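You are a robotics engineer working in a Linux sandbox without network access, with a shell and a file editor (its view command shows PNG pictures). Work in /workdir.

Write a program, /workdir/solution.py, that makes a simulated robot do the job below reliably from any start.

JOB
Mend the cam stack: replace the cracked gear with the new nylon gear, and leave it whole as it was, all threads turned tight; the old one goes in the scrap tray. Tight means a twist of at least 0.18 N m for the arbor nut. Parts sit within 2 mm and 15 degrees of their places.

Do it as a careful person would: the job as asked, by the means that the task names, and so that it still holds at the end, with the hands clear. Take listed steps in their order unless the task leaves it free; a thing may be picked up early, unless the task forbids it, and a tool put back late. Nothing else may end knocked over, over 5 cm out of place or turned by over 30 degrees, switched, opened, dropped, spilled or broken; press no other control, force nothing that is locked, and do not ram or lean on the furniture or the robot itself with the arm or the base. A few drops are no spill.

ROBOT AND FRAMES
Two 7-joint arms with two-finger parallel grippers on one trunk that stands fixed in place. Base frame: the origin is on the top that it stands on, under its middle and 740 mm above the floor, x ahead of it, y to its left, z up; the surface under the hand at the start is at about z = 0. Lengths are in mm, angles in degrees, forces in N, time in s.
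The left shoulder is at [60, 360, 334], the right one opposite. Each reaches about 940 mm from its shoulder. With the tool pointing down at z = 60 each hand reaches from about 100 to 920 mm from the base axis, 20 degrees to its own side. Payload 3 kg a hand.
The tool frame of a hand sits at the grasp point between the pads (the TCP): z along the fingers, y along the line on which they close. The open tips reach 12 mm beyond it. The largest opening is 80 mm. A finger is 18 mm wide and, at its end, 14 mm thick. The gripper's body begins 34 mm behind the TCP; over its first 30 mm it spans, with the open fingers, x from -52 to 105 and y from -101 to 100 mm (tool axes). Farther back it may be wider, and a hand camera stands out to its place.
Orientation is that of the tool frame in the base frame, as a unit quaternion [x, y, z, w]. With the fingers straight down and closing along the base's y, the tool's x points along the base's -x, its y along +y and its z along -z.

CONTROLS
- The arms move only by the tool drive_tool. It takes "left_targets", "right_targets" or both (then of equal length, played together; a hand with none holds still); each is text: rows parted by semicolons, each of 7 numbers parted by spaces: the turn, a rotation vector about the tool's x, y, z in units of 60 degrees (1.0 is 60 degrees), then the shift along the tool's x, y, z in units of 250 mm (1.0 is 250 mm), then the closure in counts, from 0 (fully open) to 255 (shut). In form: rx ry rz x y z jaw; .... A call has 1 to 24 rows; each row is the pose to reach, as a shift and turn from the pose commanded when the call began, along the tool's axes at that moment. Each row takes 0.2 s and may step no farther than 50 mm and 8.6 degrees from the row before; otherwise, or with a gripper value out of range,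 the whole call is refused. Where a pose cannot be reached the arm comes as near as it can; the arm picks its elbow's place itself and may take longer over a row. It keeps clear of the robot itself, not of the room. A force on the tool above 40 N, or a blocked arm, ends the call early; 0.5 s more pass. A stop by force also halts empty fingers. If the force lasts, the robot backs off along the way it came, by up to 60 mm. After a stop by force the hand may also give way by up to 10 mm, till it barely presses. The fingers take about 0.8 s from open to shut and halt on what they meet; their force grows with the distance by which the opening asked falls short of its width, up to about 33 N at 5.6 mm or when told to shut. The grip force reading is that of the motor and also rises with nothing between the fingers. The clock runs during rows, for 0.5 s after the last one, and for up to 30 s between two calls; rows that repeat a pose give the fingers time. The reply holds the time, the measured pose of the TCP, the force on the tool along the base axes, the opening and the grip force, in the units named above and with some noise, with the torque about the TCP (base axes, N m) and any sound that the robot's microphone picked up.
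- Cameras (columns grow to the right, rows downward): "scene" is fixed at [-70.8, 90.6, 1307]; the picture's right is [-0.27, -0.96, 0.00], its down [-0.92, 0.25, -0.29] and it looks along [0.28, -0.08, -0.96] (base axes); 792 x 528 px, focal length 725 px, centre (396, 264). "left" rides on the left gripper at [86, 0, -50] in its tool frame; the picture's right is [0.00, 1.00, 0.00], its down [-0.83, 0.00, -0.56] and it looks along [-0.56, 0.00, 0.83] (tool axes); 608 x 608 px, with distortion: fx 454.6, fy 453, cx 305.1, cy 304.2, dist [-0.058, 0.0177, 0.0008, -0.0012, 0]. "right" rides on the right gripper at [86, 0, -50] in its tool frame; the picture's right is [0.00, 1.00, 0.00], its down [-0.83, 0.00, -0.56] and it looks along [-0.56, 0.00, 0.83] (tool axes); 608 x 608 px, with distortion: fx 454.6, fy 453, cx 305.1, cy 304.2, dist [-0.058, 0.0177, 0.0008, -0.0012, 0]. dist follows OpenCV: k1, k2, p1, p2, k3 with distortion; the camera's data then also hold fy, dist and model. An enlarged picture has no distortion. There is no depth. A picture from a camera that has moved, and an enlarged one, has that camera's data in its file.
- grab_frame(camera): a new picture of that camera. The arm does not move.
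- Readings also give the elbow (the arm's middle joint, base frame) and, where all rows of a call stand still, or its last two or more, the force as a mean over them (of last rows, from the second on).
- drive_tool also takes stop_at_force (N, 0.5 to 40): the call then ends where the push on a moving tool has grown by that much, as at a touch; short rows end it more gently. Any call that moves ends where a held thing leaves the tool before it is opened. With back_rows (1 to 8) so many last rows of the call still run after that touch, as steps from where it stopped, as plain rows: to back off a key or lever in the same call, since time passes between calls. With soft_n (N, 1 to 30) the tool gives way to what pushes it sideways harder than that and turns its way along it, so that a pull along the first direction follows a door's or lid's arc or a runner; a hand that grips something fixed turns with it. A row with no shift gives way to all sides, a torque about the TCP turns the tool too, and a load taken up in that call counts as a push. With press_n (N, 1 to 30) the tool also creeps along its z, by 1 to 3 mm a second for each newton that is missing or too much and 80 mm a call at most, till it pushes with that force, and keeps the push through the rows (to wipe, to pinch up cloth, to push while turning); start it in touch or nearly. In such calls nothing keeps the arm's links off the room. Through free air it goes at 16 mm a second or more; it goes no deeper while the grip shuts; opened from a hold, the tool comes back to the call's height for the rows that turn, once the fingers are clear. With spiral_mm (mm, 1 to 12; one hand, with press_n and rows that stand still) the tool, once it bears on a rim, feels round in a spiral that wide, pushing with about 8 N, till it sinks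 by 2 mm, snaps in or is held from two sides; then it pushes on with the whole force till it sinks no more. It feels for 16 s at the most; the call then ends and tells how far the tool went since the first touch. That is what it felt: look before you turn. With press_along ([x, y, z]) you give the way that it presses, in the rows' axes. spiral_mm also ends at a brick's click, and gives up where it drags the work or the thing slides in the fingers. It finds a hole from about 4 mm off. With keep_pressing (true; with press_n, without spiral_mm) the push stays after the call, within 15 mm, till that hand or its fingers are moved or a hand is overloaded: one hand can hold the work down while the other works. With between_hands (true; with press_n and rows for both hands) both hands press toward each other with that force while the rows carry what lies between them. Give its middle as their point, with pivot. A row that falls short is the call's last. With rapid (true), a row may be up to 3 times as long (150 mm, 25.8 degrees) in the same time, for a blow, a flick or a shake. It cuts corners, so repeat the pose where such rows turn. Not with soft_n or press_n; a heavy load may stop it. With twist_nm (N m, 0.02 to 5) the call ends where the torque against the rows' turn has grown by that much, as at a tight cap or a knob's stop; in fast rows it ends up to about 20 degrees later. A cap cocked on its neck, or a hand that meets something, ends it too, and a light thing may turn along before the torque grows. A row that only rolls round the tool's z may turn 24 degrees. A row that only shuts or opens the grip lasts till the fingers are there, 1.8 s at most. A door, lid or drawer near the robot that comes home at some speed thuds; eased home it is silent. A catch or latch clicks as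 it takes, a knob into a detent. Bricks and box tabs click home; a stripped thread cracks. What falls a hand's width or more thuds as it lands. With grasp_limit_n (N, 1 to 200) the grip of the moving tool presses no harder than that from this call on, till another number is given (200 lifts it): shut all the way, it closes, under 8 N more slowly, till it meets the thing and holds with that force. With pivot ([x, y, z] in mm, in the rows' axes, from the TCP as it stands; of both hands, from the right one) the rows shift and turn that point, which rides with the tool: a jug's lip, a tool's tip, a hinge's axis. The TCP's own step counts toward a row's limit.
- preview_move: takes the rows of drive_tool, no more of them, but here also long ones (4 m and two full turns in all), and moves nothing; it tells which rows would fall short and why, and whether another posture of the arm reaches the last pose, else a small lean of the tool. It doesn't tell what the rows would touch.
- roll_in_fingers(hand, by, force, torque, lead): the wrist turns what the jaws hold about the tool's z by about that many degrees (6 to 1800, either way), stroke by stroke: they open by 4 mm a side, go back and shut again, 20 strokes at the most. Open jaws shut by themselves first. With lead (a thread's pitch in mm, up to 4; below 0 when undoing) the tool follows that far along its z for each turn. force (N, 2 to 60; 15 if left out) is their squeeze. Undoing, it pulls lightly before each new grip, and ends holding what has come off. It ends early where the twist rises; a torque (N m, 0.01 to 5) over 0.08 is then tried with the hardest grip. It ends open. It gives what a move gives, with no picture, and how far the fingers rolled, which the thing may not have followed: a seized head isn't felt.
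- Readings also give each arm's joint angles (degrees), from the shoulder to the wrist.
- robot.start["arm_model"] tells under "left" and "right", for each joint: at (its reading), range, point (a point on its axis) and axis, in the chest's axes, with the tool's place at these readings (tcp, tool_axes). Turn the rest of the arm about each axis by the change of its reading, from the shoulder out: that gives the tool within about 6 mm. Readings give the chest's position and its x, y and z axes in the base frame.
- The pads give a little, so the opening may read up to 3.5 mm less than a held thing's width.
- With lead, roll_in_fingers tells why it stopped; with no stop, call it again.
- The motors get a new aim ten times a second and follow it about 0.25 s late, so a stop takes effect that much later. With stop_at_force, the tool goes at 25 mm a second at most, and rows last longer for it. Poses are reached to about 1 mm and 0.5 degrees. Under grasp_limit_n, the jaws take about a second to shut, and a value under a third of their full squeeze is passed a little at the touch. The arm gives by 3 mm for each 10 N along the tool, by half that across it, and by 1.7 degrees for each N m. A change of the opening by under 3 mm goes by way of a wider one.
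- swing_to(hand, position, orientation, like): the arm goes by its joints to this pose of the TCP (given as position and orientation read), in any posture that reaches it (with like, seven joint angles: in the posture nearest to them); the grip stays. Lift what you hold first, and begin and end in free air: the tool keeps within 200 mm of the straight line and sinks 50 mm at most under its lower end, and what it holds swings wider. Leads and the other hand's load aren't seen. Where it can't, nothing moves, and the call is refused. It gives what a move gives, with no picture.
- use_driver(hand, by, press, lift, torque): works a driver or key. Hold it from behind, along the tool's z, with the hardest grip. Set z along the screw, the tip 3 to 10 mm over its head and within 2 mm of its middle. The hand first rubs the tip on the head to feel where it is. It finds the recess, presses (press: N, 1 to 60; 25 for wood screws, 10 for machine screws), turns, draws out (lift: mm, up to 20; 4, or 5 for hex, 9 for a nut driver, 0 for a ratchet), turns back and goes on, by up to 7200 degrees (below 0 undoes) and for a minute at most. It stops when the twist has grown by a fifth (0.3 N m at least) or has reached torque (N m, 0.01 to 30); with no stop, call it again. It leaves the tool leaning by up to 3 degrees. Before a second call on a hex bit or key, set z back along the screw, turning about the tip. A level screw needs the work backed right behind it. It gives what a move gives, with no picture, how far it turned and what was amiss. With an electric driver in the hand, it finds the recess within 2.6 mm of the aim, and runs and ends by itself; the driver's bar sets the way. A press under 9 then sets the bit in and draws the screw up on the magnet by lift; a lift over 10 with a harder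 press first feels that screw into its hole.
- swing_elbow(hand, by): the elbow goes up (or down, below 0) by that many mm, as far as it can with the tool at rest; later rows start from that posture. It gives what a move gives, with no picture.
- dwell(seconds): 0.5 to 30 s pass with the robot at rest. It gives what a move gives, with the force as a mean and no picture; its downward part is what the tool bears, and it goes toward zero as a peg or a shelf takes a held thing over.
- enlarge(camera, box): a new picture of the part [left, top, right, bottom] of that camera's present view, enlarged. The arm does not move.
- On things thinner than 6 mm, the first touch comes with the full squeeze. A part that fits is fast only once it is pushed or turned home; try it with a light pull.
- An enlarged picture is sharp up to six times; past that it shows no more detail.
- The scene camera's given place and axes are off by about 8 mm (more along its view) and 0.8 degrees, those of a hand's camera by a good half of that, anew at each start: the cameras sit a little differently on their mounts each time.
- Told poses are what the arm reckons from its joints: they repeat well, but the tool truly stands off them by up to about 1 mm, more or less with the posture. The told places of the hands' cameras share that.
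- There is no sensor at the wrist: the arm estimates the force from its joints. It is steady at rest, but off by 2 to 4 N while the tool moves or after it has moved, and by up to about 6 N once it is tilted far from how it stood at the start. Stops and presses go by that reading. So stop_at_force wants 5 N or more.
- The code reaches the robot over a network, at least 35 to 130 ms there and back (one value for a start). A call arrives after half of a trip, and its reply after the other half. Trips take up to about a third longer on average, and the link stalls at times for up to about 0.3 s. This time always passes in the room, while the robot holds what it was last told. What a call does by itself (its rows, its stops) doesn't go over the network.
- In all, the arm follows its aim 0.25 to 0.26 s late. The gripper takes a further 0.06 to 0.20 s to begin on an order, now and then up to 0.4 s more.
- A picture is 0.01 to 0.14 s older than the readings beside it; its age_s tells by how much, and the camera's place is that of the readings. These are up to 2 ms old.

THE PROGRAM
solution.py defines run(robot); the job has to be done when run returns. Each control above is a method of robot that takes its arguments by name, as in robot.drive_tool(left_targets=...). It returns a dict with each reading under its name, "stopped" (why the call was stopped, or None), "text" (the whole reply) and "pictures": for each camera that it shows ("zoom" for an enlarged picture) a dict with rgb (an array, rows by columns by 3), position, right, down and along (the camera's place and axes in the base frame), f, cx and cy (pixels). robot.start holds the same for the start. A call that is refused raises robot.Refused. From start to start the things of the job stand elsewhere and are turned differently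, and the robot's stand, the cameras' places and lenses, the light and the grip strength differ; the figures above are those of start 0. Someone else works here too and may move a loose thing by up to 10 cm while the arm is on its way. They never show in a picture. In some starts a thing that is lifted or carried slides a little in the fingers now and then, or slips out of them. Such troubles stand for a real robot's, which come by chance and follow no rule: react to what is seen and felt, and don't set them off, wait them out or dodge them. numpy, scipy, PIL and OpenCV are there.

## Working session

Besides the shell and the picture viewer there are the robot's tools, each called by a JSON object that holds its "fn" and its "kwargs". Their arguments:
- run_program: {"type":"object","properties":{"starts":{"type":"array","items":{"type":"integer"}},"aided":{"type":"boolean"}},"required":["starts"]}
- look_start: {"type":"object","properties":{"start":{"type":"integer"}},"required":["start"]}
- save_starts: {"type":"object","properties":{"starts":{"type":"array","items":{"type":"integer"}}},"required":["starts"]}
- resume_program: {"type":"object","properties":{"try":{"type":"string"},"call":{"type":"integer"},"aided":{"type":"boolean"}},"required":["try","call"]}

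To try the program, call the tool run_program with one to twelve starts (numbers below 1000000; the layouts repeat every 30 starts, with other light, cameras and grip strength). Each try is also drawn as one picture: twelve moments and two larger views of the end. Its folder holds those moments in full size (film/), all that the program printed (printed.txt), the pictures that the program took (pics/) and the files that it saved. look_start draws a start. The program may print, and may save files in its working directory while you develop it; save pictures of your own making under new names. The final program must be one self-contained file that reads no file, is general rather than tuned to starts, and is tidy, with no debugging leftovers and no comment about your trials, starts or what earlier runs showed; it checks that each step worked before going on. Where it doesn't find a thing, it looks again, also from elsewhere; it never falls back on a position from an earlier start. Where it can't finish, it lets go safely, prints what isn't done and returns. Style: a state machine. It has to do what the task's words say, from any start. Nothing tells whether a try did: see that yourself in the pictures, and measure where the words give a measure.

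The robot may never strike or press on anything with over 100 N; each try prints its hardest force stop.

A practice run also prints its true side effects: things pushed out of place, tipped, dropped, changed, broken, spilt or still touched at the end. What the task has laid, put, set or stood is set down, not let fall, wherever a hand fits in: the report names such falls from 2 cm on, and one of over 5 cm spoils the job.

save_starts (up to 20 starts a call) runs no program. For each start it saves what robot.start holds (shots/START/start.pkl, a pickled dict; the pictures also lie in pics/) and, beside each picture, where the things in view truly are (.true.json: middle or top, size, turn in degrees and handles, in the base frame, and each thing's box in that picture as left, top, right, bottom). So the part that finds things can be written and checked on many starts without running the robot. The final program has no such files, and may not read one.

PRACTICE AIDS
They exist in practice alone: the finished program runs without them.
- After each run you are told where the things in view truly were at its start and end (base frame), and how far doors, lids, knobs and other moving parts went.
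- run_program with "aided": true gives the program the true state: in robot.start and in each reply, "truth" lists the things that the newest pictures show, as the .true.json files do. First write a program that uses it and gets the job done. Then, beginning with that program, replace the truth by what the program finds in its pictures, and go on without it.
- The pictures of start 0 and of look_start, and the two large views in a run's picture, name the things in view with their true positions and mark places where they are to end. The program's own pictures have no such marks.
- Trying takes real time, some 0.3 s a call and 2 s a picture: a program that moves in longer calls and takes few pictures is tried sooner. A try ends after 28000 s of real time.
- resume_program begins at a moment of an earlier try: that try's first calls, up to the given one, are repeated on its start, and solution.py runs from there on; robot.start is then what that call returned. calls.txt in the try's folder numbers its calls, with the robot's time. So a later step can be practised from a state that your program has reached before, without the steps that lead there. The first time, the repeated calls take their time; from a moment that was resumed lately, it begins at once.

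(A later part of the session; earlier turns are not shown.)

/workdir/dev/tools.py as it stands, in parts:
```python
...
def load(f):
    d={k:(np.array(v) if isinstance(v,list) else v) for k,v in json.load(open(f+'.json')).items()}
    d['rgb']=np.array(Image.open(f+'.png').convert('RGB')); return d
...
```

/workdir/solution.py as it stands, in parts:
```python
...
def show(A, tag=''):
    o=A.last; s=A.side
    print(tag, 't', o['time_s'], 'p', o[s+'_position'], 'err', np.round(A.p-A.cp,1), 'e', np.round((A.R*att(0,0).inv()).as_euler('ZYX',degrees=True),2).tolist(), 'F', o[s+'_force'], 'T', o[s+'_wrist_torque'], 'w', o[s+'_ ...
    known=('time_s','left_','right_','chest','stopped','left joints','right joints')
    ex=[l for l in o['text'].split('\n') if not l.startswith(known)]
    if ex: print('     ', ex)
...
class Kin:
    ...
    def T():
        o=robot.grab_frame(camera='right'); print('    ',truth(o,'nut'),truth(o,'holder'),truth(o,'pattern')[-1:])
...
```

View /tmp/m.png

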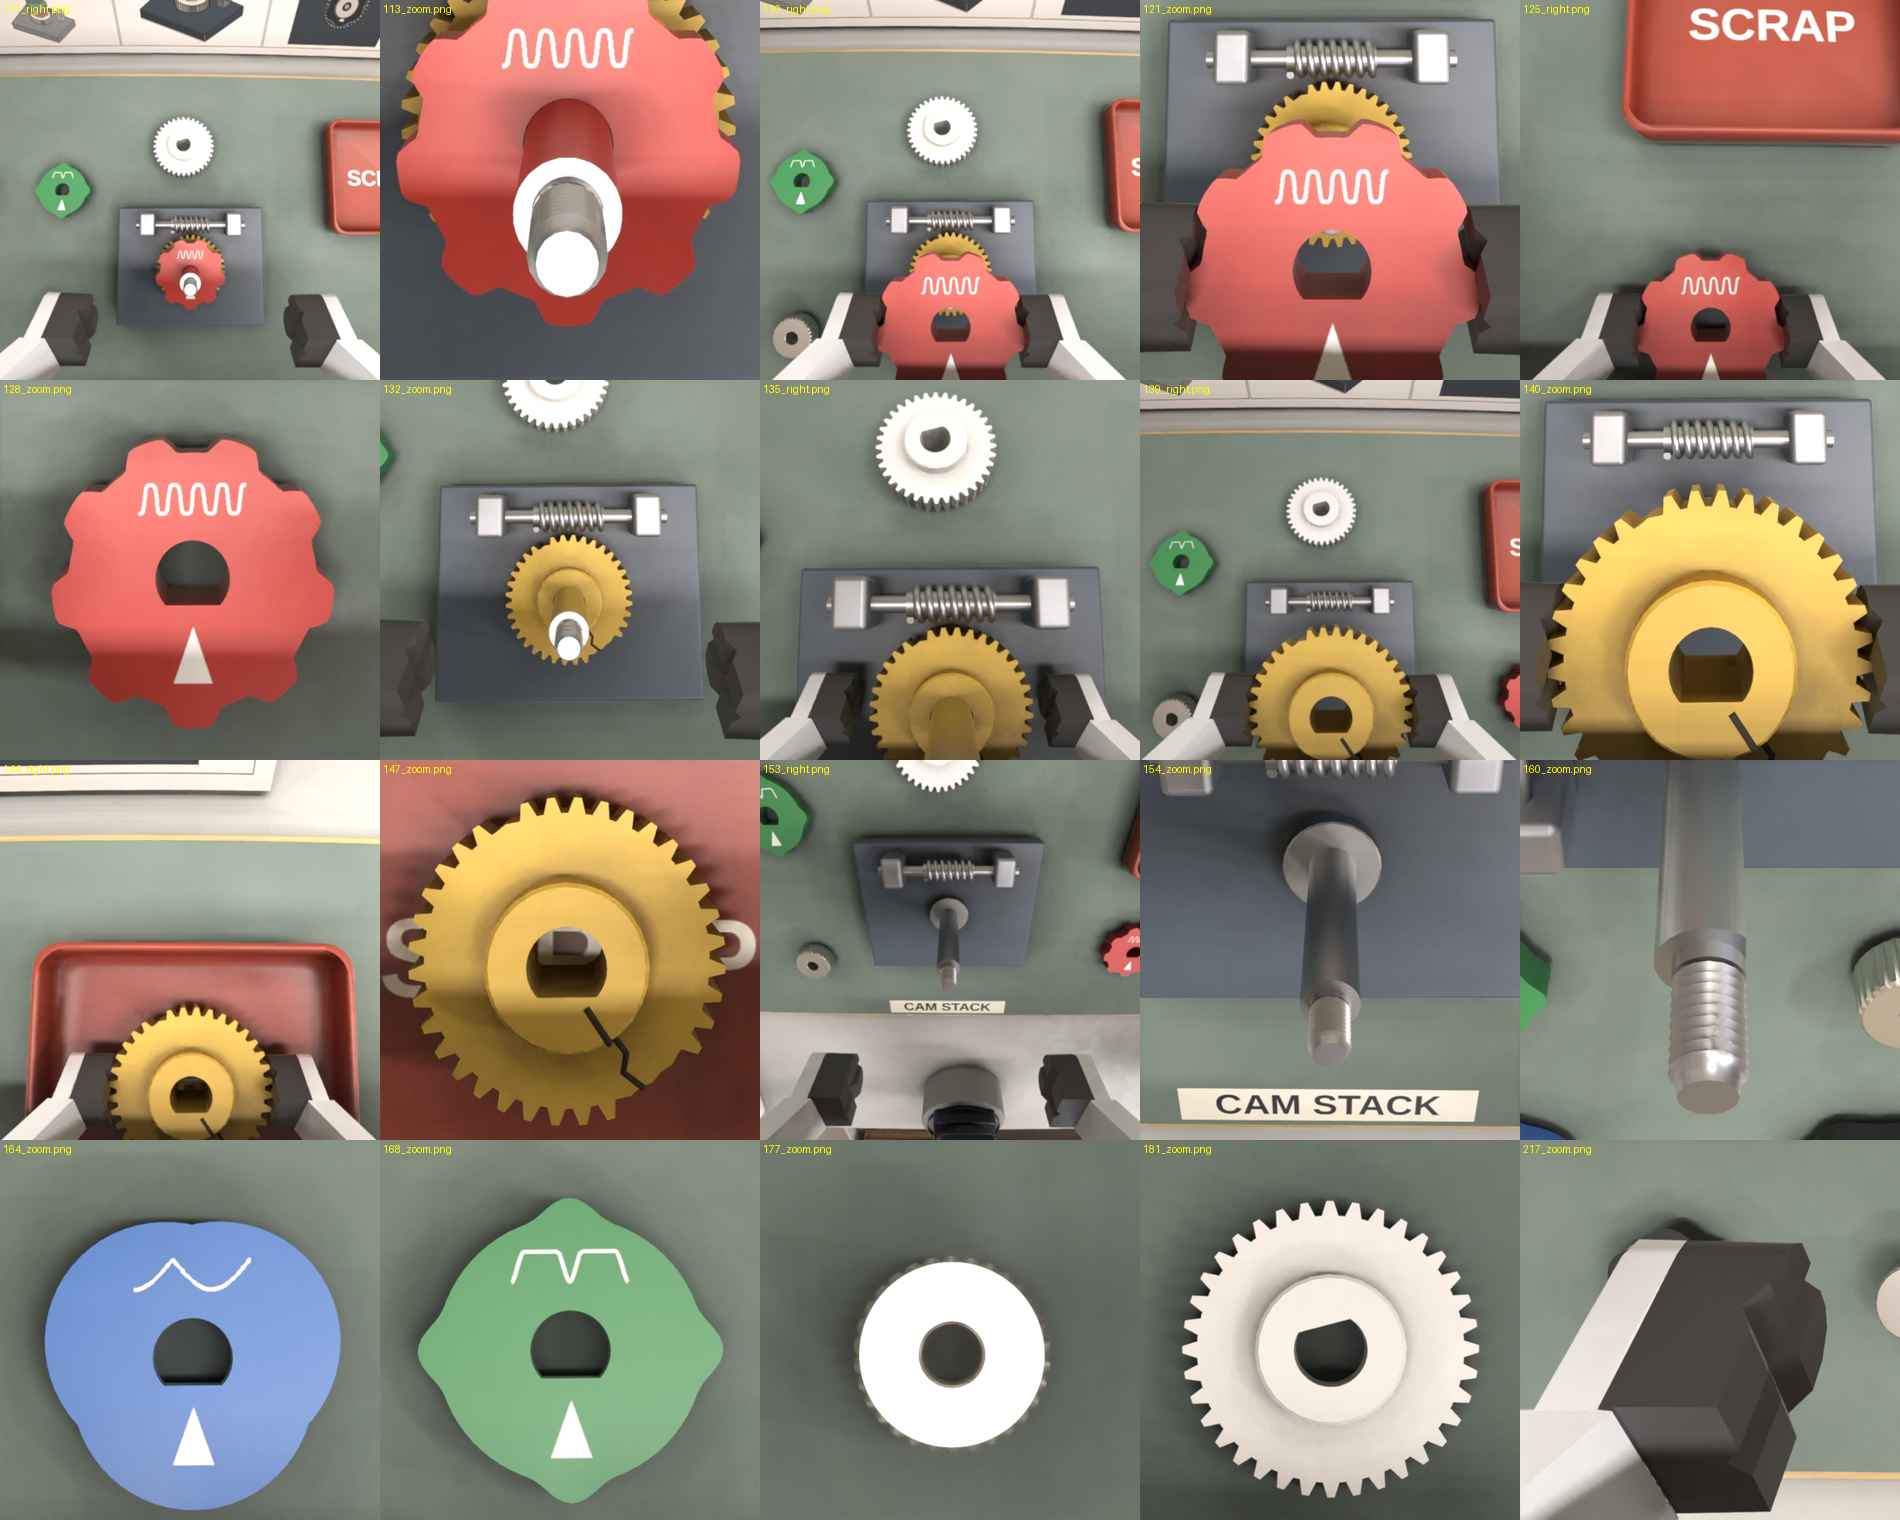

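```bash
cd /workdir; python3 - <<'E'
import pickle, numpy as np, cv2
from PIL import Image
from scipy.spatial.transform import Rotation as Rot
np.set_printoptions(precision=2,suppress=True,linewidth=200)
ims=[]
B=[((-32,-102,-100),(32,102,-34)),((68,-24,-90),(120,24,-34)),((30,-12,-100),(80,12,-62)),((-52,-45,-130),(45,45,-100))]
for s in range(15):
    st=pickle.load(open(f'shots/{s}/start.pkl','rb'))
    o=[]
    for side in('left','right'):
        R=Rot.from_quat(st[side+'_orientation']).as_matrix(); p=np.array(st[side+'_position']); c=st['pictures'][side]
        o+=[R.T@(np.array(c['position'])-p), R.T@np.array(c['along']), c['f']]
    if s<6: print(s,*o)
    if s in(2,3,6,10,11,1):
        c=st['pictures']['scene']; C=np.c_[c['right'],c['down'],c['along']]
        pr=lambda P:(lambda q:q[...,:2]/q[...,2:]*c['f']+[c['cx'],c['cy']])((np.array(P)@R.T+p-c['position'])@C)
        u=pr([20,0,-50]); k=2.4
        im=cv2.warpAffine(np.array(c['rgb']),np.array([[k,0,320-k*u[0]],[0,k,200-k*u[1]]]),(640,420),flags=cv2.INTER_CUBIC)
        for b in B:
            P=np.array([[b[i][0],b[j][1],b[l][2]] for i in(0,1) for j in(0,1) for l in(0,1)]); U=((pr(P)-u)*k+[320,200]).astype(int)
            for i in range(8):
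                for d in(1,2,4):
                    if not i&d: cv2.line(im,tuple(U[i].tolist()),tuple(U[i+d].tolist()),(255,0,0),1)
        ims.append(im)
Image.fromarray(np.vstack([np.hstack(ims[:3]),np.hstack(ims[3:])])).save('/tmp/m.png')
print(st['arm_model']['left']); print(st.keys())
E
```

```text
0 [ 86.4   -0.25 -49.93] [-0.56 -0.    0.83] 454.6 [ 86.7    0.8  -50.37] [-0.56  0.    0.83] 454.6
1 [ 85.9   0.  -50.3] [-0.56 -0.    0.83] 454.6 [ 86.9  -0.4 -50.2] [-0.56 -0.    0.83] 454.6
2 [ 86.     0.07 -49.8 ] [-0.56 -0.    0.83] 454.6 [ 87.1   0.4 -50.5] [-0.56  0.    0.83] 454.6
3 [ 86.1  -0.2 -50.1] [-0.56 -0.    0.83] 454.6 [ 86.5    0.97 -50.5 ] [-0.56 -0.    0.83] 454.6
4 [ 86.4   -0.03 -50.1 ] [-0.56  0.    0.83] 454.6 [ 85.3   0.3 -50.2] [-0.56  0.    0.83] 454.6
5 [ 86.1   0.2 -50.2] [-0.56  0.    0.83] 454.6 [ 85.8  -0.2 -50.3] [-0.56  0.    0.83] 454.6
{'at': [5.1, -4.73, 6.04, 120.12, 0.51, 64.63, 10.91], 'range': [[-164.0, 164.0], [-99.0, 99.0], [-164.0, 164.0], [6.0, 174.0], [-164.0, 164.0], [-33.0, 179.0], [-209.0, 119.0]], 'point': [[60.0, 360.0, 0.0], [60.0, 360.0, 0.0], [34.1, 362.3, 315.0], [114.7, 346.4, 321.7], [489.9, 273.4, 231.4], [489.9, 273.4, 231.4], [576.3, 256.9, 124.4]], 'axis': [[0.0, 0.0, -1.0], [0.0889, 0.996, 0.0], [0.0821, -0.0073, -0.9966], [0.1929, 0.9812, 0.0087], [-0.887, 0.1706, 0.4291], [0.1891, 0.982, 0.0006], [0.0006, -0.0007, 1.0]], 'slides': [False, False, False, False, False, False, False], 'tcp': [576.2, 256.9, 24.4], 'tool_axes': [[-1.0, -0.0001, 0.0006], [-0.0001, 1.0, 0.0007], [-0.0006, 0.0007, -1.0]]}
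dict_keys(['stopped', 'text', 'time_s', 'left_position', 'left_orientation', 'left_force', 'left_wrist_torque', 'left_width', 'left_gripper_force', 'left_joint angles', 'left_elbow', 'right_position', 'right_orientation', 'right_force', 'right_wrist_torque', 'right_width', 'right_gripper_force', 'right_joint angles', 'right_elbow', 'chest position', 'chest axes', 'pictures', 'arm_model'])
```

View /tmp/m.png

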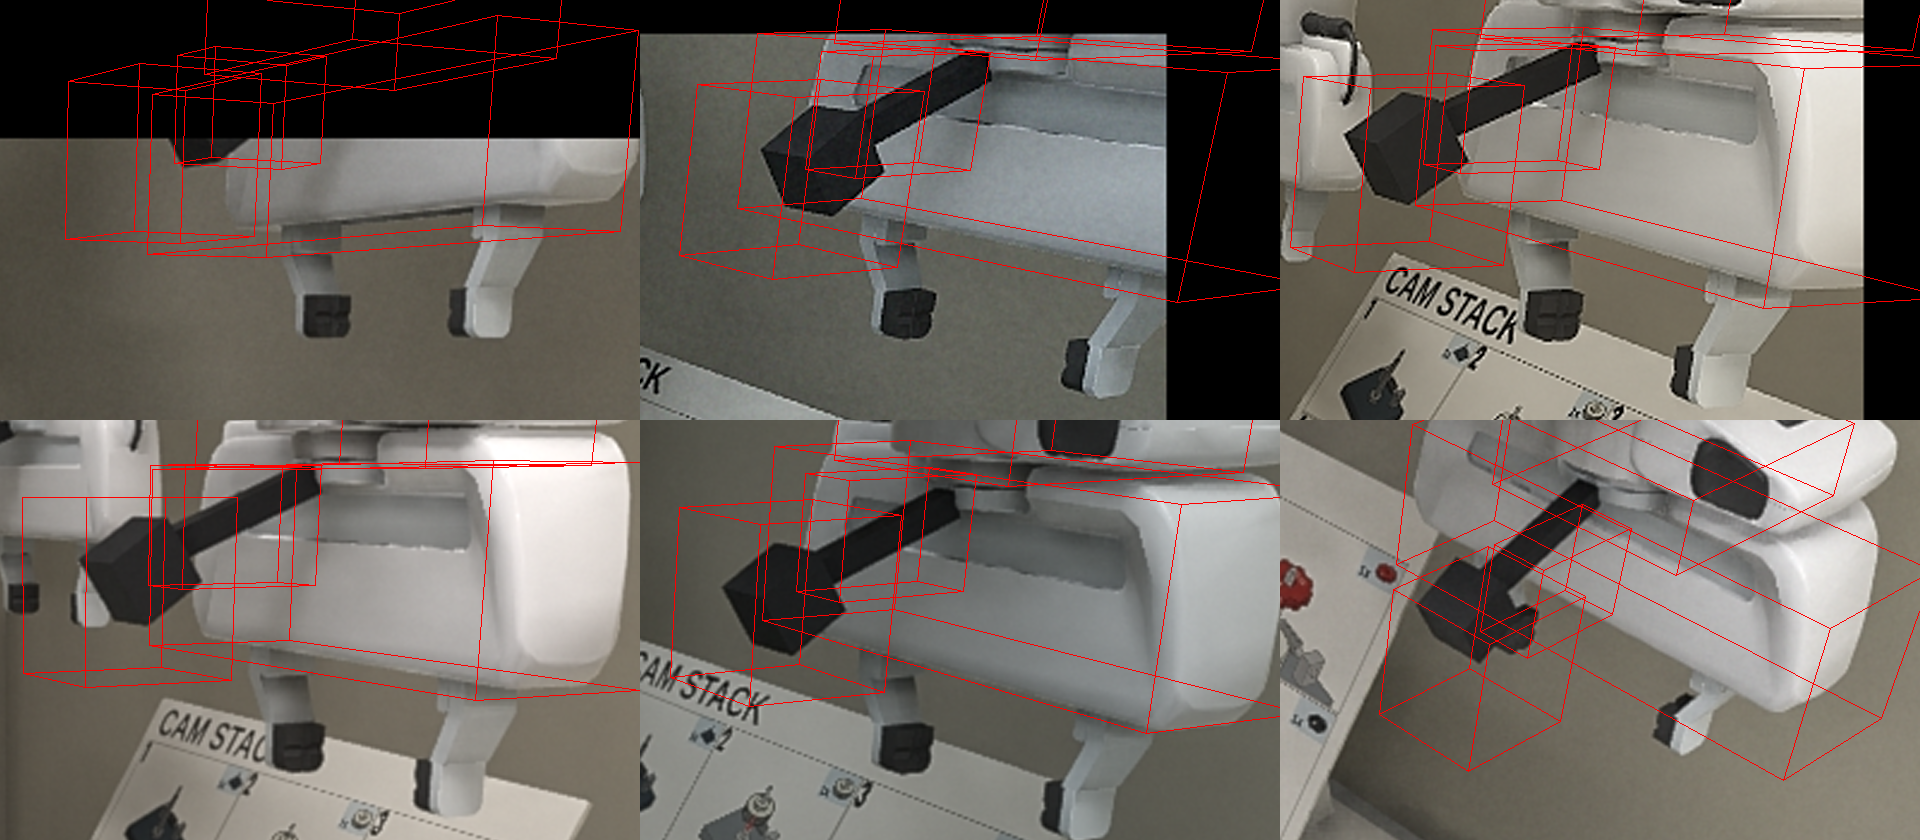

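```bash
mkdir -p /workdir/src && cd /workdir/src && cat > 1_geometry.py <<'E'
"""Mend the cam stack: swap the cracked gear for the nylon one and scrap the old one.

The nut and the cams come off one by one and are parked on the board, the cracked gear
goes into the scrap tray, and the stack is rebuilt in its old order on the new gear.
Everything is located by fitting edge models to pictures of the hand cameras.

Poses are 4 x 4 matrices. Lengths are in mm, angles in degrees.
"""
import itertools
import math

import cv2
import numpy as np
from numpy.lib.stride_tricks import sliding_window_view
from numpy.linalg import inv, norm
from scipy.spatial.transform import Rotation


class Setback(Exception):
    """A step did not work; the job goes on after a new look."""


class Stuck(Exception):
    """The job cannot be finished."""


# ------------------------------------------------------------------------------ geometry

def shift(x=0.0, y=0.0, z=0.0):
    pose = np.eye(4)
    pose[:3, 3] = x, y, z
    return pose


def turn(x=0.0, y=0.0, z=0.0):
    pose = np.eye(4)
    pose[:3, :3] = cv2.Rodrigues(np.radians([x, y, z], dtype=float))[0]
    return pose


def rotvec(pose):
    return Rotation.from_matrix(pose[:3, :3]).as_rotvec(degrees=True)


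def carry(pose, points):
    return np.asarray(points) @ pose[:3, :3].T + pose[:3, 3]


def place(pose):
    return pose[:3, 3]


def nudge(pose, step):
    """The pose shifted by step[:3] and turned about its own origin by step[3:6]."""
    moved = turn(*step[3:6]) @ pose
    moved[:3, 3] = place(pose) + step[:3]
    return moved


def step_to(start, goal):
    """The step that nudges start onto goal."""
    return np.r_[place(goal) - place(start), rotvec(goal @ inv(start))]


def apart(one, other):
    """Level distance between two poses."""
    return norm(one[:2, 3] - other[:2, 3])


def wrap(angle):
    return (angle + 180) % 360 - 180


def yaw(pose):
    return math.degrees(math.atan2(pose[1, 0], pose[0, 0]))


def tilt(pose):
    return math.degrees(math.acos(np.clip(pose[2, 2], -1, 1)))


def levelled(pose):
    return shift(*place(pose)) @ turn(z=yaw(pose))


def attitude(heading, slant):
    """Tool pointing down and, by slant, along the heading, with its camera ahead and on top."""
    return turn(z=heading) @ turn(y=-slant) @ turn(x=180)


def heading_of(tool):
    return math.degrees(math.atan2(tool[0, 1], -tool[1, 1]))


def grid(xs, ys, zs):
    return np.array(list(itertools.product(xs, ys, zs)), float)


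def corners(boxes):
    """Corner points of boxes that are given by their lowest and highest corner."""
    return np.vstack([grid(*np.transpose(box)) for box in boxes])


def gap(pose, boxes, points):
    """Least distance between boxes that ride on the pose and the points; below 0 inside."""
    local = carry(inv(pose), points)[:, None]
    return np.maximum(boxes[:, 0] - local, local - boxes[:, 1]).max(axis=2).min()


E
cat > 2_models.py <<'E'
# -------------------------------------------------------------------------------- shapes
# An edge model is an array of point pairs: a point on an edge and its close neighbour.
# A thing's origin is under its middle; the flat of a bore or of the arbor faces -x.

def straight(start, end, count):
    start, end = np.array(start, float), np.array(end, float)
    points = start + np.linspace(0.08, 0.92, count)[:, None] * (end - start)
    return np.stack([points, points + 0.05 * (end - start) / norm(end - start)], axis=1)


def contour(radius, z, count, span=math.pi):
    """Edge round the z axis; the radius is a number or a function of the angle in radians."""
    angle = np.linspace(-span, span, count, endpoint=False)[:, None] + [0, 0.002]
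    r = radius(angle) if callable(radius) else radius
    return np.stack([r * np.cos(angle), r * np.sin(angle), np.full_like(angle, z)], axis=2)


def polygon(points, z, count):
    return np.vstack([straight((*a, z), (*b, z), count)
                      for a, b in zip(points, points[1:] + points[:1])])


def rectangle(x0, x1, y0, y1, z, count):
    return polygon([(x0, y0), (x1, y0), (x1, y1), (x0, y1)], z, count)


def bore(z):
    return np.vstack([contour(6.33, z, 36, span=2.25), straight((-4.34, -4.5, z), (-4.34, 4.5, z), 24)])


def teeth(angle):
    from_crest = abs((np.degrees(angle) - 0.5) % 10 - 5)
    return 23.48 + 2.57 * np.clip(0.5 + (2.5 - from_crest) / 2.17, 0, 1)


class Thing:
    """Something on the bench: its edges, points on its upper surface and, once found, its pose."""

    def __init__(self, name, colour, radius, height, edges, surface):
        self.name, self.colour = name, colour
        self.radius, self.height = radius, height
        self.edges, self.surface = edges, surface
        self.pose = None

    def middle(self, pose):
        return carry(pose, [0, 0, self.height / 2])


class Part(Thing):
    """A round part of the stack; width is what the jaws read when they hold it."""

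    def __init__(self, name, colour, radius, height, width, edges, underside):
        surface = np.vstack([contour(r, z, 24)[:, 0] for r in (radius, radius / 2) for z in (0, height)])
        super().__init__(name, colour, radius, height, np.vstack(edges), surface)
        self.width = width
        self.underside = np.vstack(underside)
        self.box = np.array([[(-radius, -radius, 0), (radius, radius, height)]], float)
        self.overturn = shift(z=height) @ turn(x=180)


def make_cam(colour, lobes):
    def outline(angle):
        return 21.13 + 3 * lobes(angle)
    pointer = polygon([(-8, 0), (-17, 3.25), (-17, -3.25)], 11, 14)
    return Part(colour + " cam", colour, 24, 11, 45.9,
                [contour(outline, 11, 131), bore(11), pointer],
                [contour(outline, 3, 131), bore(0), contour(18, 0, 30)])


def make_gear(name, colour):
    return Part(name, colour, 26, 18, 51.2,
                [contour(teeth, 12, 151), bore(18), contour(12.45, 18, 30)],
                [contour(teeth, 0, 151), bore(0)])


def make_nut():
    faces = [[contour(13.2, z, 80), contour(4.73, z, 40)] for z in (15, 0)]
    return Part("arbor nut", "steel", 14, 15, 27.4, *faces)


def make_holder():
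    edges = [rectangle(-47.05, 47.05, -59.1, 59.1, 15.9, 30),
             rectangle(26, 41.5, 28.1, 37.8, 35.9, 12), rectangle(26, 41.5, -37.8, -28.1, 35.9, 12)]
    surface = [grid(np.linspace(-48, 48, 13), np.linspace(-60, 60, 16), [16]),
               grid([26, 34, 42], np.linspace(-42, 42, 12), [26, 37]),
               grid([-6, 6], [-6, 6], np.linspace(24, STUD_TOP, 10))]
    return Thing("arbor holder", "slate", 77, 32, np.vstack(edges), np.vstack(surface))


def make_tray():
    rim = rectangle(-50, 50, -55, 55, 18, 24)
    return Thing("scrap tray", "red", 75, 18, rim, np.vstack([rim[:, 0], grid([-47, 47], [-52, 52], [18])]))


CAM_LOBES = {
    "black": lambda a: 0.5 + 0.5 * np.cos(6 * a),
    "green": lambda a: np.maximum(0, np.cos(4 * a)) ** 3,
    "blue": lambda a: abs(np.sin(1.5 * a)),
    "red": lambda a: 0.5 - 0.5 * np.tanh(2.5 * np.cos(9 * a)) / math.tanh(2.5),
}
BOARD_TOP = 11.0
TRAY_FLOOR = 4.0
COLLAR_TOP = 22.0
SHOULDER = 81.3
STUD_TOP = 96.0
NUT_SEAT = 84.0
PITCH = 1.25
TIGHT = 0.18

CAMERA_MOUNT = shift(86, 0, -50) @ turn(y=-34.2) @ turn(z=90)
FULLY_OPEN = 80.0


def finger_edges(opening):
    """Borders of the light strip beside each pad, in the tool frame."""
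    edges = []
    for side in (-1, 1):
        seam_base, seam_tip, outer_base, inner_base = (
            (x, side * (opening / 2 + y), z)
            for x, y, z in [(9.6, 9.37, -5.5), (8.44, 9.65, 10.8), (9.5, 14.36, -5.5), (9.6, -0.1, -5.3)])
        edges += [straight(seam_base, seam_tip, 20), straight(seam_base, outer_base, 8),
                  straight(seam_base, inner_base, 8)]
    return np.vstack(edges)


def finger_boxes(opening):
    inner = opening / 2
    return np.array([[(-9.3, min(ys), z0), (9.3, max(ys), z1)]
                     for z0, z1, thick in [(-6, 12, 15), (-18, -6, 21), (-36, -18, 27)]
                     for ys in [(inner, inner + thick), (-inner, -inner - thick)]])


def hand_boxes(opening):
    """Fingers, palm, cable, camera, camera stalk and wrist, in the tool frame."""
    body = [[(-30, -102, -100), (30, 102, -34)], [(-52, -60, -130), (-30, 60, -42)],
            [(70, -18, -82), (108, 18, -40)], [(30, -8, -110), (72, 8, -62)],
            [(-65, -75, -260), (75, 75, -105)]]
    return np.vstack([finger_boxes(opening), body])


def grip_pose(heading, slant):
    """Tool pose, in a part's frame, that takes its rim with the fingertips just above its foot."""
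    lean = math.radians(slant)
    reach = 1.6 + 12 * math.cos(lean) + 9 * math.sin(lean)
    return turn(z=heading) @ shift(-1.2 * math.sin(lean), 0, reach) @ attitude(0, slant)


E
cat > 4_arm.py <<'E'
# ---------------------------------------------------------------------------------- arms

class Chain:
    """Kinematics of one arm, with its elbow kept upright."""

    def __init__(self, model, chest):
        self.at = np.array(model["at"], float)
        self.low, self.high = np.array(model["range"], float).T
        self.low[[3, 5]] = 20, 5
        self.points = np.array(model["point"]) + chest
        self.axes = np.array(model["axis"], float)
        self.tool = shift(*(np.array(model["tcp"]) + chest))
        self.tool[:3, :3] = Rotation.from_matrix(np.transpose(model["tool_axes"])).as_matrix()

    def forward(self, joints):
        """Tool pose, and a point and the axis of each joint."""
        link, points, axes = np.eye(4), [], []
        for point, axis, angle in zip(self.points, self.axes, joints - self.at):
            points.append(carry(link, point))
            axes.append(link[:3, :3] @ axis)
            link = link @ shift(*point) @ turn(*(axis * angle)) @ shift(*-point)
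        return link @ self.tool, np.array(points), np.array(axes)

    def solve(self, goal):
        """Joint angles for the goal and their least distance from a limit (below 0: out of reach)."""
        away = place(goal) - self.points[0]
        joints = np.array([self.axes[0, 2] * math.degrees(math.atan2(away[1], away[0])), 10, 0, 125, 0, 50, 0])
        joints[6] = self.axes[6, 2] * (heading_of(goal) - heading_of(self.forward(joints)[0]))
        for _ in range(25):
            tool, points, axes = self.forward(joints)
            error = step_to(tool, goal) * [1, 1, 1, 3, 3, 3]
            if norm(error) < 1:
                middle = (self.low + self.high) / 2
                joints = middle + wrap(joints - middle)
                return joints, np.minimum(joints - self.low, self.high - joints).min()
            rates = np.c_[np.radians(np.cross(axes, place(tool) - points)), 3 * axes]
            rates[2] = 0
            change = np.linalg.solve(rates @ rates.T + 0.02 * np.eye(7), rates @ error)
            joints = joints + change / max(1, abs(change).max() / 25)
        return joints, -90.0


def paced(poses, stride):
    """Poses along a path, one for each row, easing in and out."""
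    steps = [step_to(a, b) for a, b in zip(poses, poses[1:])]
    marks = np.cumsum([0] + [max(norm(s[:3]) / stride, norm(s[3:]) / 8.2, 1e-6) for s in steps])
    count = math.ceil(marks[-1])
    shares = np.cumsum([0.3, 0.7] + [1] * (count - 1) + [0.3]) if count > 1 else np.ones(1)
    where = np.interp(shares / shares[-1] * marks[-1], marks, range(len(marks)))
    legs = np.minimum(where.astype(int), len(steps) - 1)
    return [nudge(poses[leg], steps[leg] * (at - leg)) for leg, at in zip(legs, where)]


class Arm:
    """One arm with its gripper and its camera."""

    def __init__(self, robot, side):
        self.robot, self.side = robot, side
        self.reply = robot.start
        self.chain = Chain(robot.start["arm_model"][side], robot.start["chest position"])
        self.shoulder = self.chain.points[0]
        self.opening = FULLY_OPEN
        self.mount = CAMERA_MOUNT
        self.finger_view = None
        self.load = None
        self.hold = None

    def read(self, name):
        return np.array(self.reply[self.side + "_" + name], float)

    @property
    def pose(self):
        pose = shift(*self.read("position"))
        pose[:3, :3] = Rotation.from_quat(self.read("orientation")).as_matrix()
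        return pose

    def rows(self, poses):
        back = inv(self.pose)
        jaw = round(255 * (1 - self.opening / FULLY_OPEN))
        rows = [" ".join("%.5f" % v for v in (*rotvec(back @ pose) / 60, *place(back @ pose) / 250)) + " %d" % jaw
                for pose in poses]
        return {self.side + "_targets": "; ".join(rows)}

    def can_follow(self, poses):
        try:
            return "every row is in reach" in self.robot.preview_move(**self.rows(poses))["text"]
        except self.robot.Refused:
            return False

    def drive(self, poses, **options):
        """Play the poses as rows; returns why the arm stopped early, or None."""
        for first in range(0, len(poses), 20):
            batch = poses[first:first + 20]
            self.reply = self.robot.drive_tool(**self.rows(paced([self.pose, batch[0]], 45) + batch[1:]), **options)
            if self.reply["stopped"]:
                return self.reply["stopped"]
            if "out of reach" in self.reply["text"]:
                return "out of reach"
        return None

    def follow(self, *legs):
        """Move through free air along the legs, each a list of poses."""
        poses = [pose for leg in legs for pose in paced(leg, 30 if self.load else 44)]
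        stopped = self.drive(poses + poses[-1:], **({}))
        self.check_load()
        if stopped:
            raise Setback("the %s arm stopped on its way: %s" % (self.side, stopped))

    def move(self, goal):
        self.follow([self.pose, goal])

    def rise(self, height):
        self.move(shift(z=height) @ self.pose)

    def feel(self, goal, stride, force=6):
        """Move slowly toward the goal; True if a touch ended the move."""
        start = self.pose
        step = step_to(start, goal)
        count = math.ceil(max(norm(step[:3]) / stride, norm(step[3:]) / 4, 1))
        stopped = self.drive([nudge(start, step * (k + 1) / count) for k in range(count)], stop_at_force=force)
        self.check_load()
        return bool(stopped)

    def set_jaws(self, opening):
        self.opening = min(opening, FULLY_OPEN)
        self.drive([self.pose] * 2)

    def holds(self, part):
        return abs(self.read("width") - part.width) < 3.5

    def check_load(self):
        if self.load and self.read("width") < 0.7 * self.load.width:
            lost, self.load = self.load, None
            lost.pose = None
            raise Setback("the %s slipped out of the fingers" % lost.name)

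    def roll(self, **options):
        """Turn a nut stroke by stroke; returns why the turning ended early, or None."""
        self.reply = self.robot.roll_in_fingers(hand=self.side, **options)
        return self.reply["stopped"]

    def swing(self, goal):
        """Go to the goal by the joints, into the upright posture."""
        self.reply = self.robot.swing_to(
            hand=self.side, position=place(goal).tolist(), like=self.chain.solve(goal)[0].tolist(),
            orientation=Rotation.from_matrix(goal[:3, :3]).as_quat().tolist())
        self.check_load()
        if self.reply["stopped"]:
            raise Setback("the %s arm stopped in a swing: %s" % (self.side, self.reply["stopped"]))

    def picture(self, point=None, radius=0):
        """The camera's whole view, or the part within radius of a point."""
        centre, half = np.array([304, 304]), 304
        if point is not None:
            seen = carry(inv(self.pose @ self.mount), point)
            scale = self.robot.start["pictures"][self.side]["f"] / max(seen[2], 20)
            half = int(np.clip(radius * scale, 52, 304))
            centre = np.clip(304 + seen[:2] * scale, half, 608 - half).astype(int)
        box = np.r_[centre - half, centre + half].tolist()
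        return View(self, self.robot.enlarge(camera=self.side, box=box)["pictures"]["zoom"])


E
cd /workdir; cat src/1_geometry.py src/2_models.py src/4_arm.py > /tmp/t.py; cat >> /tmp/t.py <<'E'
import pickle,time
np.set_printoptions(precision=0,suppress=True,linewidth=200)
st=pickle.load(open('shots/0/start.pkl','rb'))
R=Chain(st['arm_model']['right'],st['chest position']); L=Chain(st['arm_model']['left'],st['chest position'])
t=time.time()
for C,p,h,s in [(R,(270,-30,50),0,40),(R,(270,-30,180),0,40),(R,(270,120,50),0,40),(R,(320,120,180),0,40),(R,(220,-80,50),0,40),(R,(270,-80,50),0,40),(L,(270,-80,50),0,40),(R,(340,-220,345),10,20),(R,(340,0,345),30,20),(R,(340,230,345),50,20),(R,(350,330,28),30,40),(R,(400,400,28),45,40),(R,(146,-244,25),180,0),(R,(202,-228,25),180,0),(R,(202,-228,100),30,40),(R,(171,-96,25),180,0),(L,(146,-244,25),180,0),(L,(146,-244,100),-80,40),(L,(380,400,520),180,0),(R,(345,-205,32),0,40),(R,(299,-208,32),0,40),(R,(299,-208,32),-60,40),(R,(299,-208,32),-100,40)]:
    q,m=C.solve(shift(*p)@attitude(h,s)); P=C.forward(q)[1]; print('R' if C is R else 'L',p,h,s,q,round(m),'elbow',P[3],'wrist',P[5])
print(time.time()-t)
E
python3 /tmp/t.py
```

```text
R (270, -30, 50) 0 40 [ 65.  15.   0. 152. -99.  36. -20.] 22 elbow [ 129. -213.  617.] wrist [200. -61. 262.]
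R (270, -30, 180) 0 40 [ 65. -11.   0. 160. -74.  37. -51.] 14 elbow [  68. -343.  660.] wrist [180. -98. 374.]
R (270, 120, 50) 0 40 [ 73.  28.   0. 129. -78.  39. -37.] 34 elbow [ 125. -149.  575.] wrist [191.  67. 254.]
R (320, 120, 180) 0 40 [ 68.  11.   0. 132. -66.  41. -58.] 36 elbow [ 113. -228.  628.] wrist [223.  45. 369.]
R (220, -80, 50) 0 40 [ 70.  10.   0. 161. -99.  38. -13.] 13 elbow [ 106. -231.  631.] wrist [ 152. -100.  264.]
R (270, -80, 50) 0 40 [  61.   12.    0.  158. -107.   36.  -15.] 16 elbow [ 130. -233.  627.] wrist [ 202. -103.  263.]
L (270, -80, 50) 0 40 [ 71.  24.   0. 136. -83.  38. -32.] 33 elbow [126. 166. 589.] wrist [194. -32. 257.]
R (340, -220, 345) 10 20 [  29.  -58.    0.  169.   -8.   51. -156.] 5 elbow [-137. -471.  570.] wrist [ 202. -280.  512.]
R (340, 0, 345) 30 20 [  54.  -25.    0.  148.  -13.   39. -148.] 26 elbow [  25. -407.  655.] wrist [ 242. -111.  514.]
R (340, 230, 345) 50 20 [  65.    9.    0.  112.   -8.   41. -159.] 36 elbow [ 113. -243.  634.] wrist [269.  96. 511.]
R (350, 330, 28) 30 40 [ 67.  54.   0.  87. -79.  23. -72.] 18 elbow [178. -79. 453.] wrist [295. 201. 204.]
R (400, 400, 28) 45 40 [  64.   68.    0.   66.  -58.   14. -108.] 9 elbow [203. -69. 375.] wrist [350. 231. 168.]
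R (146, -244, 25) 180 0 [ 53.  20.   0. 191.   0. -32.  53.] -37 elbow [ 172. -209.  602.] wrist [  93. -315.  232.]
R (202, -228, 25) 180 0 [ 43.  14.   0. 186.   0. -19.  43.] -24 elbow [ 173. -255.  622.] wrist [ 137. -288.  232.]
R (202, -228, 100) 30 40 [  64.   54.    0.  190.   21.  262. -150.] -83 elbow [193. -87. 454.] wrist [  58. -363.  209.]
R (171, -96, 25) 180 0 [ 67.  13.   0. 172.   0.  -6.  67.] -11 elbow [ 120. -218.  622.] wrist [ 137. -177.  232.]
L (146, -244, 25) 180 0 [ 82.  39.   0. 112.   0.  29.  82.] 24 elbow [ 97.  99. 527.] wrist [ 134. -157.  232.]
L (146, -244, 100) -80 40 [  83.   33.    0.  134.    5.  -26. -182.] -31 elbow [ 88. 122. 556.] wrist [109. -47. 202.]
L (380, 400, 520) 180 0 [ -7. -41.   0. 128.   0.  93.  -7.] 46 elbow [-84. 342. 627.] wrist [293. 389. 727.]
R (345, -205, 32) 0 40 [  34.   13.    0.  162. -143.   36.   -4.] 12 elbow [ 186. -275.  623.] wrist [ 279. -212.  247.]
R (299, -208, 32) 0 40 [  41.   11.    0.  168. -138.   39.   -1.] 6 elbow [ 165. -269.  629.] wrist [ 233. -210.  247.]
R (299, -208, 32) -60 40 [ 46.  14.   0. 160. -67.  42.  -9.] 14 elbow [ 170. -245.  620.] wrist [ 254. -157.  247.]
R (299, -208, 32) -100 40 [ 43.  18.   0. 152. -32.  48.  -8.] 22 elbow [ 189. -241.  610.] wrist [ 298. -141.  246.]
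0.04046273231506348
```

```bash
cd /workdir/src && python3 - <<'E'
s=open('4_arm.py').read()
s=s.replace("self.low[[3, 5]] = 20, 5","self.low[3] = 30").replace(", **({}))",")")
open('4_arm.py','w').write(s)
E
cat > 3_vision.py <<'E'
# -------------------------------------------------------------------------------- seeing

class View:
    """An undistorted picture of a hand camera, with the tool's pose at that moment."""

    def __init__(self, arm, picture):
        self.arm, self.tool = arm, arm.pose
        self.opening = float(arm.read("width"))
        self.rgb = np.asarray(picture["rgb"], np.float32)
        self.tone = np.sqrt(self.rgb + 8) * 16
        self.focal = picture["f"]
        self.centre = np.array([picture["cx"], picture["cy"]])
        self.size = self.rgb.shape[0]
        self.hidden = np.zeros(self.rgb.shape[:2], np.uint8)
        self.fields = {}
        axes = np.transpose([picture["right"], picture["down"], picture["along"]])
        self.tool[:3, :3] = Rotation.from_matrix(axes).as_matrix() @ CAMERA_MOUNT[:3, :3].T

    @property
    def camera(self):
        return self.tool @ self.arm.mount

    def pixels(self, seen):
        """Where points that are given in the camera's frame show."""
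        return seen[..., :2] / np.maximum(seen[..., 2:], 1) * self.focal + self.centre

    def project(self, points):
        return self.pixels(carry(inv(self.camera), points))

    def hide(self, points):
        """Leave the outline of a convex body out of all fits."""
        hull = cv2.convexHull(np.clip(self.project(points), -9000, 9000).astype(np.int32))
        cv2.fillConvexPoly(self.hidden, hull, 1)

    def hide_fingers(self):
        for box in finger_boxes(self.opening):
            self.hide(carry(self.tool, corners([box + [[-1], [1]]])))

    def shows(self, pixels, border=3):
        inside = np.all((pixels > border) & (pixels < self.size - 1 - border), axis=-1)
        column, row = np.moveaxis(np.clip(pixels, 0, self.size - 1).astype(int), -1, 0)
        return inside & (self.hidden[row, column] == 0)

    def trace(self, seen):
        """Pixels and unit normals of edges that are given in the camera's frame."""
        pixels = self.pixels(seen)
        along = pixels[:, 1] - pixels[:, 0]
        return pixels[:, 0], along[:, ::-1] * [1, -1] / (norm(along, axis=1, keepdims=True) + 1e-12)

    def field(self, cell):
        """Edge directions as doubled angles, on a grid of about that many pixels a cell."""
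        size = int(np.clip(round(self.size / cell / 8) * 8, 32, self.size))
        if size not in self.fields:
            small = cv2.GaussianBlur(cv2.resize(self.tone, (size, size), interpolation=cv2.INTER_AREA), (0, 0), 0.7)
            gx, gy = cv2.Scharr(small, -1, 1, 0) / 32, cv2.Scharr(small, -1, 0, 1) / 32
            power = (gx * gx + gy * gy).sum(axis=2)
            weight = 1 / (power + 6 * np.median(power) + 6)
            weight *= cv2.resize(self.hidden, (size, size), interpolation=cv2.INTER_NEAREST) == 0
            self.fields[size] = np.dstack([(gx * gx - gy * gy).sum(axis=2), 2 * (gx * gy).sum(axis=2)]) * weight[..., None]
        return self.fields[size], size / self.size

    def match(self, edges, poses, reach, grain):
        """Slide each pose across the line of sight to where its edges fit; best first."""
        camera = self.camera
        back = inv(camera)
        field, zoom = self.field(grain * self.focal / carry(back, place(poses[0]))[2])
        span = math.ceil(reach / grain)
        padded = np.pad(field, [(span, span), (span, span), (0, 0)])
        windows = sliding_window_view(padded, (2 * span + 1, 2 * span + 1), axis=(0, 1))
        found = []
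        for pose in poses:
            seen = carry(back @ pose, edges)
            pixels, normals = self.trace(seen)
            cells = ((pixels + 0.5) * zoom).astype(int)
            inside = np.all((cells >= 0) & (cells < len(field)), axis=1)
            scores = np.tensordot(doubled(normals[inside]), windows[cells[inside, 1], cells[inside, 0]], 2)
            row, column = np.unravel_index(scores.argmax(), scores.shape)
            across = np.array([column - span, row - span, 0]) / zoom / self.focal * seen[:, 0, 2].mean()
            found.append((scores.max(), shift(*camera[:3, :3] @ across) @ pose))
        return [pose for _, pose in sorted(found, key=lambda entry: -entry[0])]

    def edges_near(self, seen, reach):
        """For each model edge the nearest strong edge of the picture, its normal and a weight."""
        pixels, normals = self.trace(seen)
        scale = self.focal / seen[:, 0, 2].mean()
        span = max(reach * scale, 1.5)
        steps = np.arange(-span - 1, span + 1.01, 0.5)
        line = (pixels[:, None] + steps[:, None] * normals[:, None]).astype(np.float32)
        smooth = cv2.GaussianBlur(self.tone, (0, 0), 1.1)
        profile = cv2.remap(smooth, line[..., 0], line[..., 1], cv2.INTER_LINEAR, borderMode=cv2.BORDER_REPLICATE)
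        slope, steps = norm(profile[:, 2:] - profile[:, :-2], axis=2), steps[2:-2]
        before, here, after = slope[:, :-2], slope[:, 1:-1], slope[:, 2:]
        merit = np.sqrt(here) * (here >= before) * (here >= after) * np.exp(-0.7 * (steps / span) ** 2)
        best = np.arange(len(merit)), merit.argmax(axis=1)
        peak = 0.25 * (before[best] - after[best]) / (before[best] - 2 * here[best] + after[best] - 1e-6)
        found = pixels + (steps[best[1]] + np.clip(peak, -0.5, 0.5))[:, None] * normals
        weight = np.clip(here[best] / 5 - 0.2, 0, 1) * (merit[best] > 0) * self.shows(pixels)
        return found, normals / scale, weight

    def agreement(self, edges, pose):
        """How well the edges that should show do show, from 0 to 1."""
        seen = carry(inv(self.camera) @ pose, edges)
        pixels, normals = self.trace(seen)
        shown = self.shows(pixels)
        field, zoom = self.field(0.25 * self.focal / max(seen[:, 0, 2].mean(), 20))
        column, row = ((pixels[shown] + 0.5) * zoom).astype(int).T
        return (field[row, column] * doubled(normals[shown])).sum() / max(shown.sum(), 0.4 * len(shown))


def doubled(normals):
    x, y = normals.T
    return np.c_[x * x - y * y, 2 * x * y].astype(np.float32)


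def adjust(sights, leeway, reaches):
    """Robust fit of parameters; sights(parameters) lists views with edges in their camera's frame."""
    values = np.zeros(len(leeway))
    stiffness = np.diag((0.5 / np.array(leeway, float)) ** 2)
    for reach in reaches:
        targets = [view.edges_near(seen, reach) for view, seen in sights(values)]

        def misfit(trial):
            return np.concatenate([((view.pixels(seen[:, 0]) - found) * normals).sum(axis=1)
                                   for (view, seen), (found, normals, _) in zip(sights(trial), targets)])

        error = misfit(values)
        slopes = np.array([(misfit(values + 0.01 * unit) - error) / 0.01 for unit in np.eye(len(values))])
        trust = np.concatenate([weight for _, _, weight in targets])
        for _ in range(4):
            weighted = slopes * trust / (1 + (4 * error / reach) ** 2)
            change = -np.linalg.solve(weighted @ slopes.T + stiffness, weighted @ error + stiffness @ values)
            values, error = values + change, error + change @ slopes
    return values


def fit_pose(views, edges, pose, leeway, reaches=(1.6, 1.2, 0.8, 0.5, 0.4)):
    """Refine a pose; returns how well it agrees with the views, and the pose."""
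    backs = [inv(view.camera) for view in views]

    def sights(step):
        return [(view, carry(back @ nudge(pose, step), edges)) for view, back in zip(views, backs)]

    fitted = nudge(pose, adjust(sights, leeway, reaches))
    return np.mean([view.agreement(edges, fitted) for view in views]), fitted


E
cd /workdir; cat src/1_geometry.py src/2_models.py src/3_vision.py src/4_arm.py > solution.py; cat >> solution.py <<'E'
import pickle
def sweep(start, goal, swing, floor):
    first = heading_of(start)
    leans = [rotvec(inv(attitude(heading_of(pose), 0)) @ pose) for pose in (start, goal)]
    haste = 3 if abs(swing) > 75 else 1
    poses = []
    for share in np.linspace(0, 1, 19):
        lean = leans[0] * max(0, 1 - haste * share) + leans[1] * max(0, 1 - haste * (1 - share))
        x, y, z = place(start) + share * (place(goal) - place(start))
        poses.append(shift(x, y, max(z, floor)) @ attitude(first + share * swing, 0) @ turn(*lean))
    return poses
def travel(arm, goal, floor=0):
    q,m=arm.chain.solve(goal)
    exp=((q-arm.read('joint angles'))*arm.chain.axes[:,2])[[0,2,4,6]].sum()
    sw=exp+wrap(heading_of(goal)-heading_of(arm.pose)-exp)
    w=sweep(arm.pose,goal,sw,floor)
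    ok=arm.can_follow(w+[goal])
    if not ok:
        print('NO', arm.robot.preview_move(**arm.rows(w+[goal]))['text']); return False
    arm.follow([arm.pose,w[0]],w,[w[-1],goal])
    print(arm.side,'sw',round(sw),round(exp),'q',q.round(),arm.read('joint angles').round(),'elbow',arm.read('elbow'),'err',step_to(arm.pose,goal).round(1))
    return True
def run(robot):
    np.set_printoptions(suppress=True,linewidth=200)
    L,R=Arm(robot,'left'),Arm(robot,'right')
    data=[]
    oe=robot.enlarge
    def snap(arm,tag,*a):
        v=arm.picture(*a)
        data.append(dict(tag=tag,side=arm.side,reply={k:x for k,x in arm.reply.items() if k!='pictures'},rgb=v.rgb.astype(np.uint8),tool=v.tool,f=v.focal,c=v.centre))
    travel(L,shift(380,400,520)@attitude(180,0),400)
    travel(R,shift(370,-170,340)@attitude(-20,14),400); snap(R,'s0')
    travel(R,shift(340,20,340)@attitude(20,20)); snap(R,'s1')
    travel(R,shift(340,200,340)@attitude(55,20)); snap(R,'s2')
    pickle.dump(data,open('data.pkl','wb'))
E
```

```text
(no output)
```

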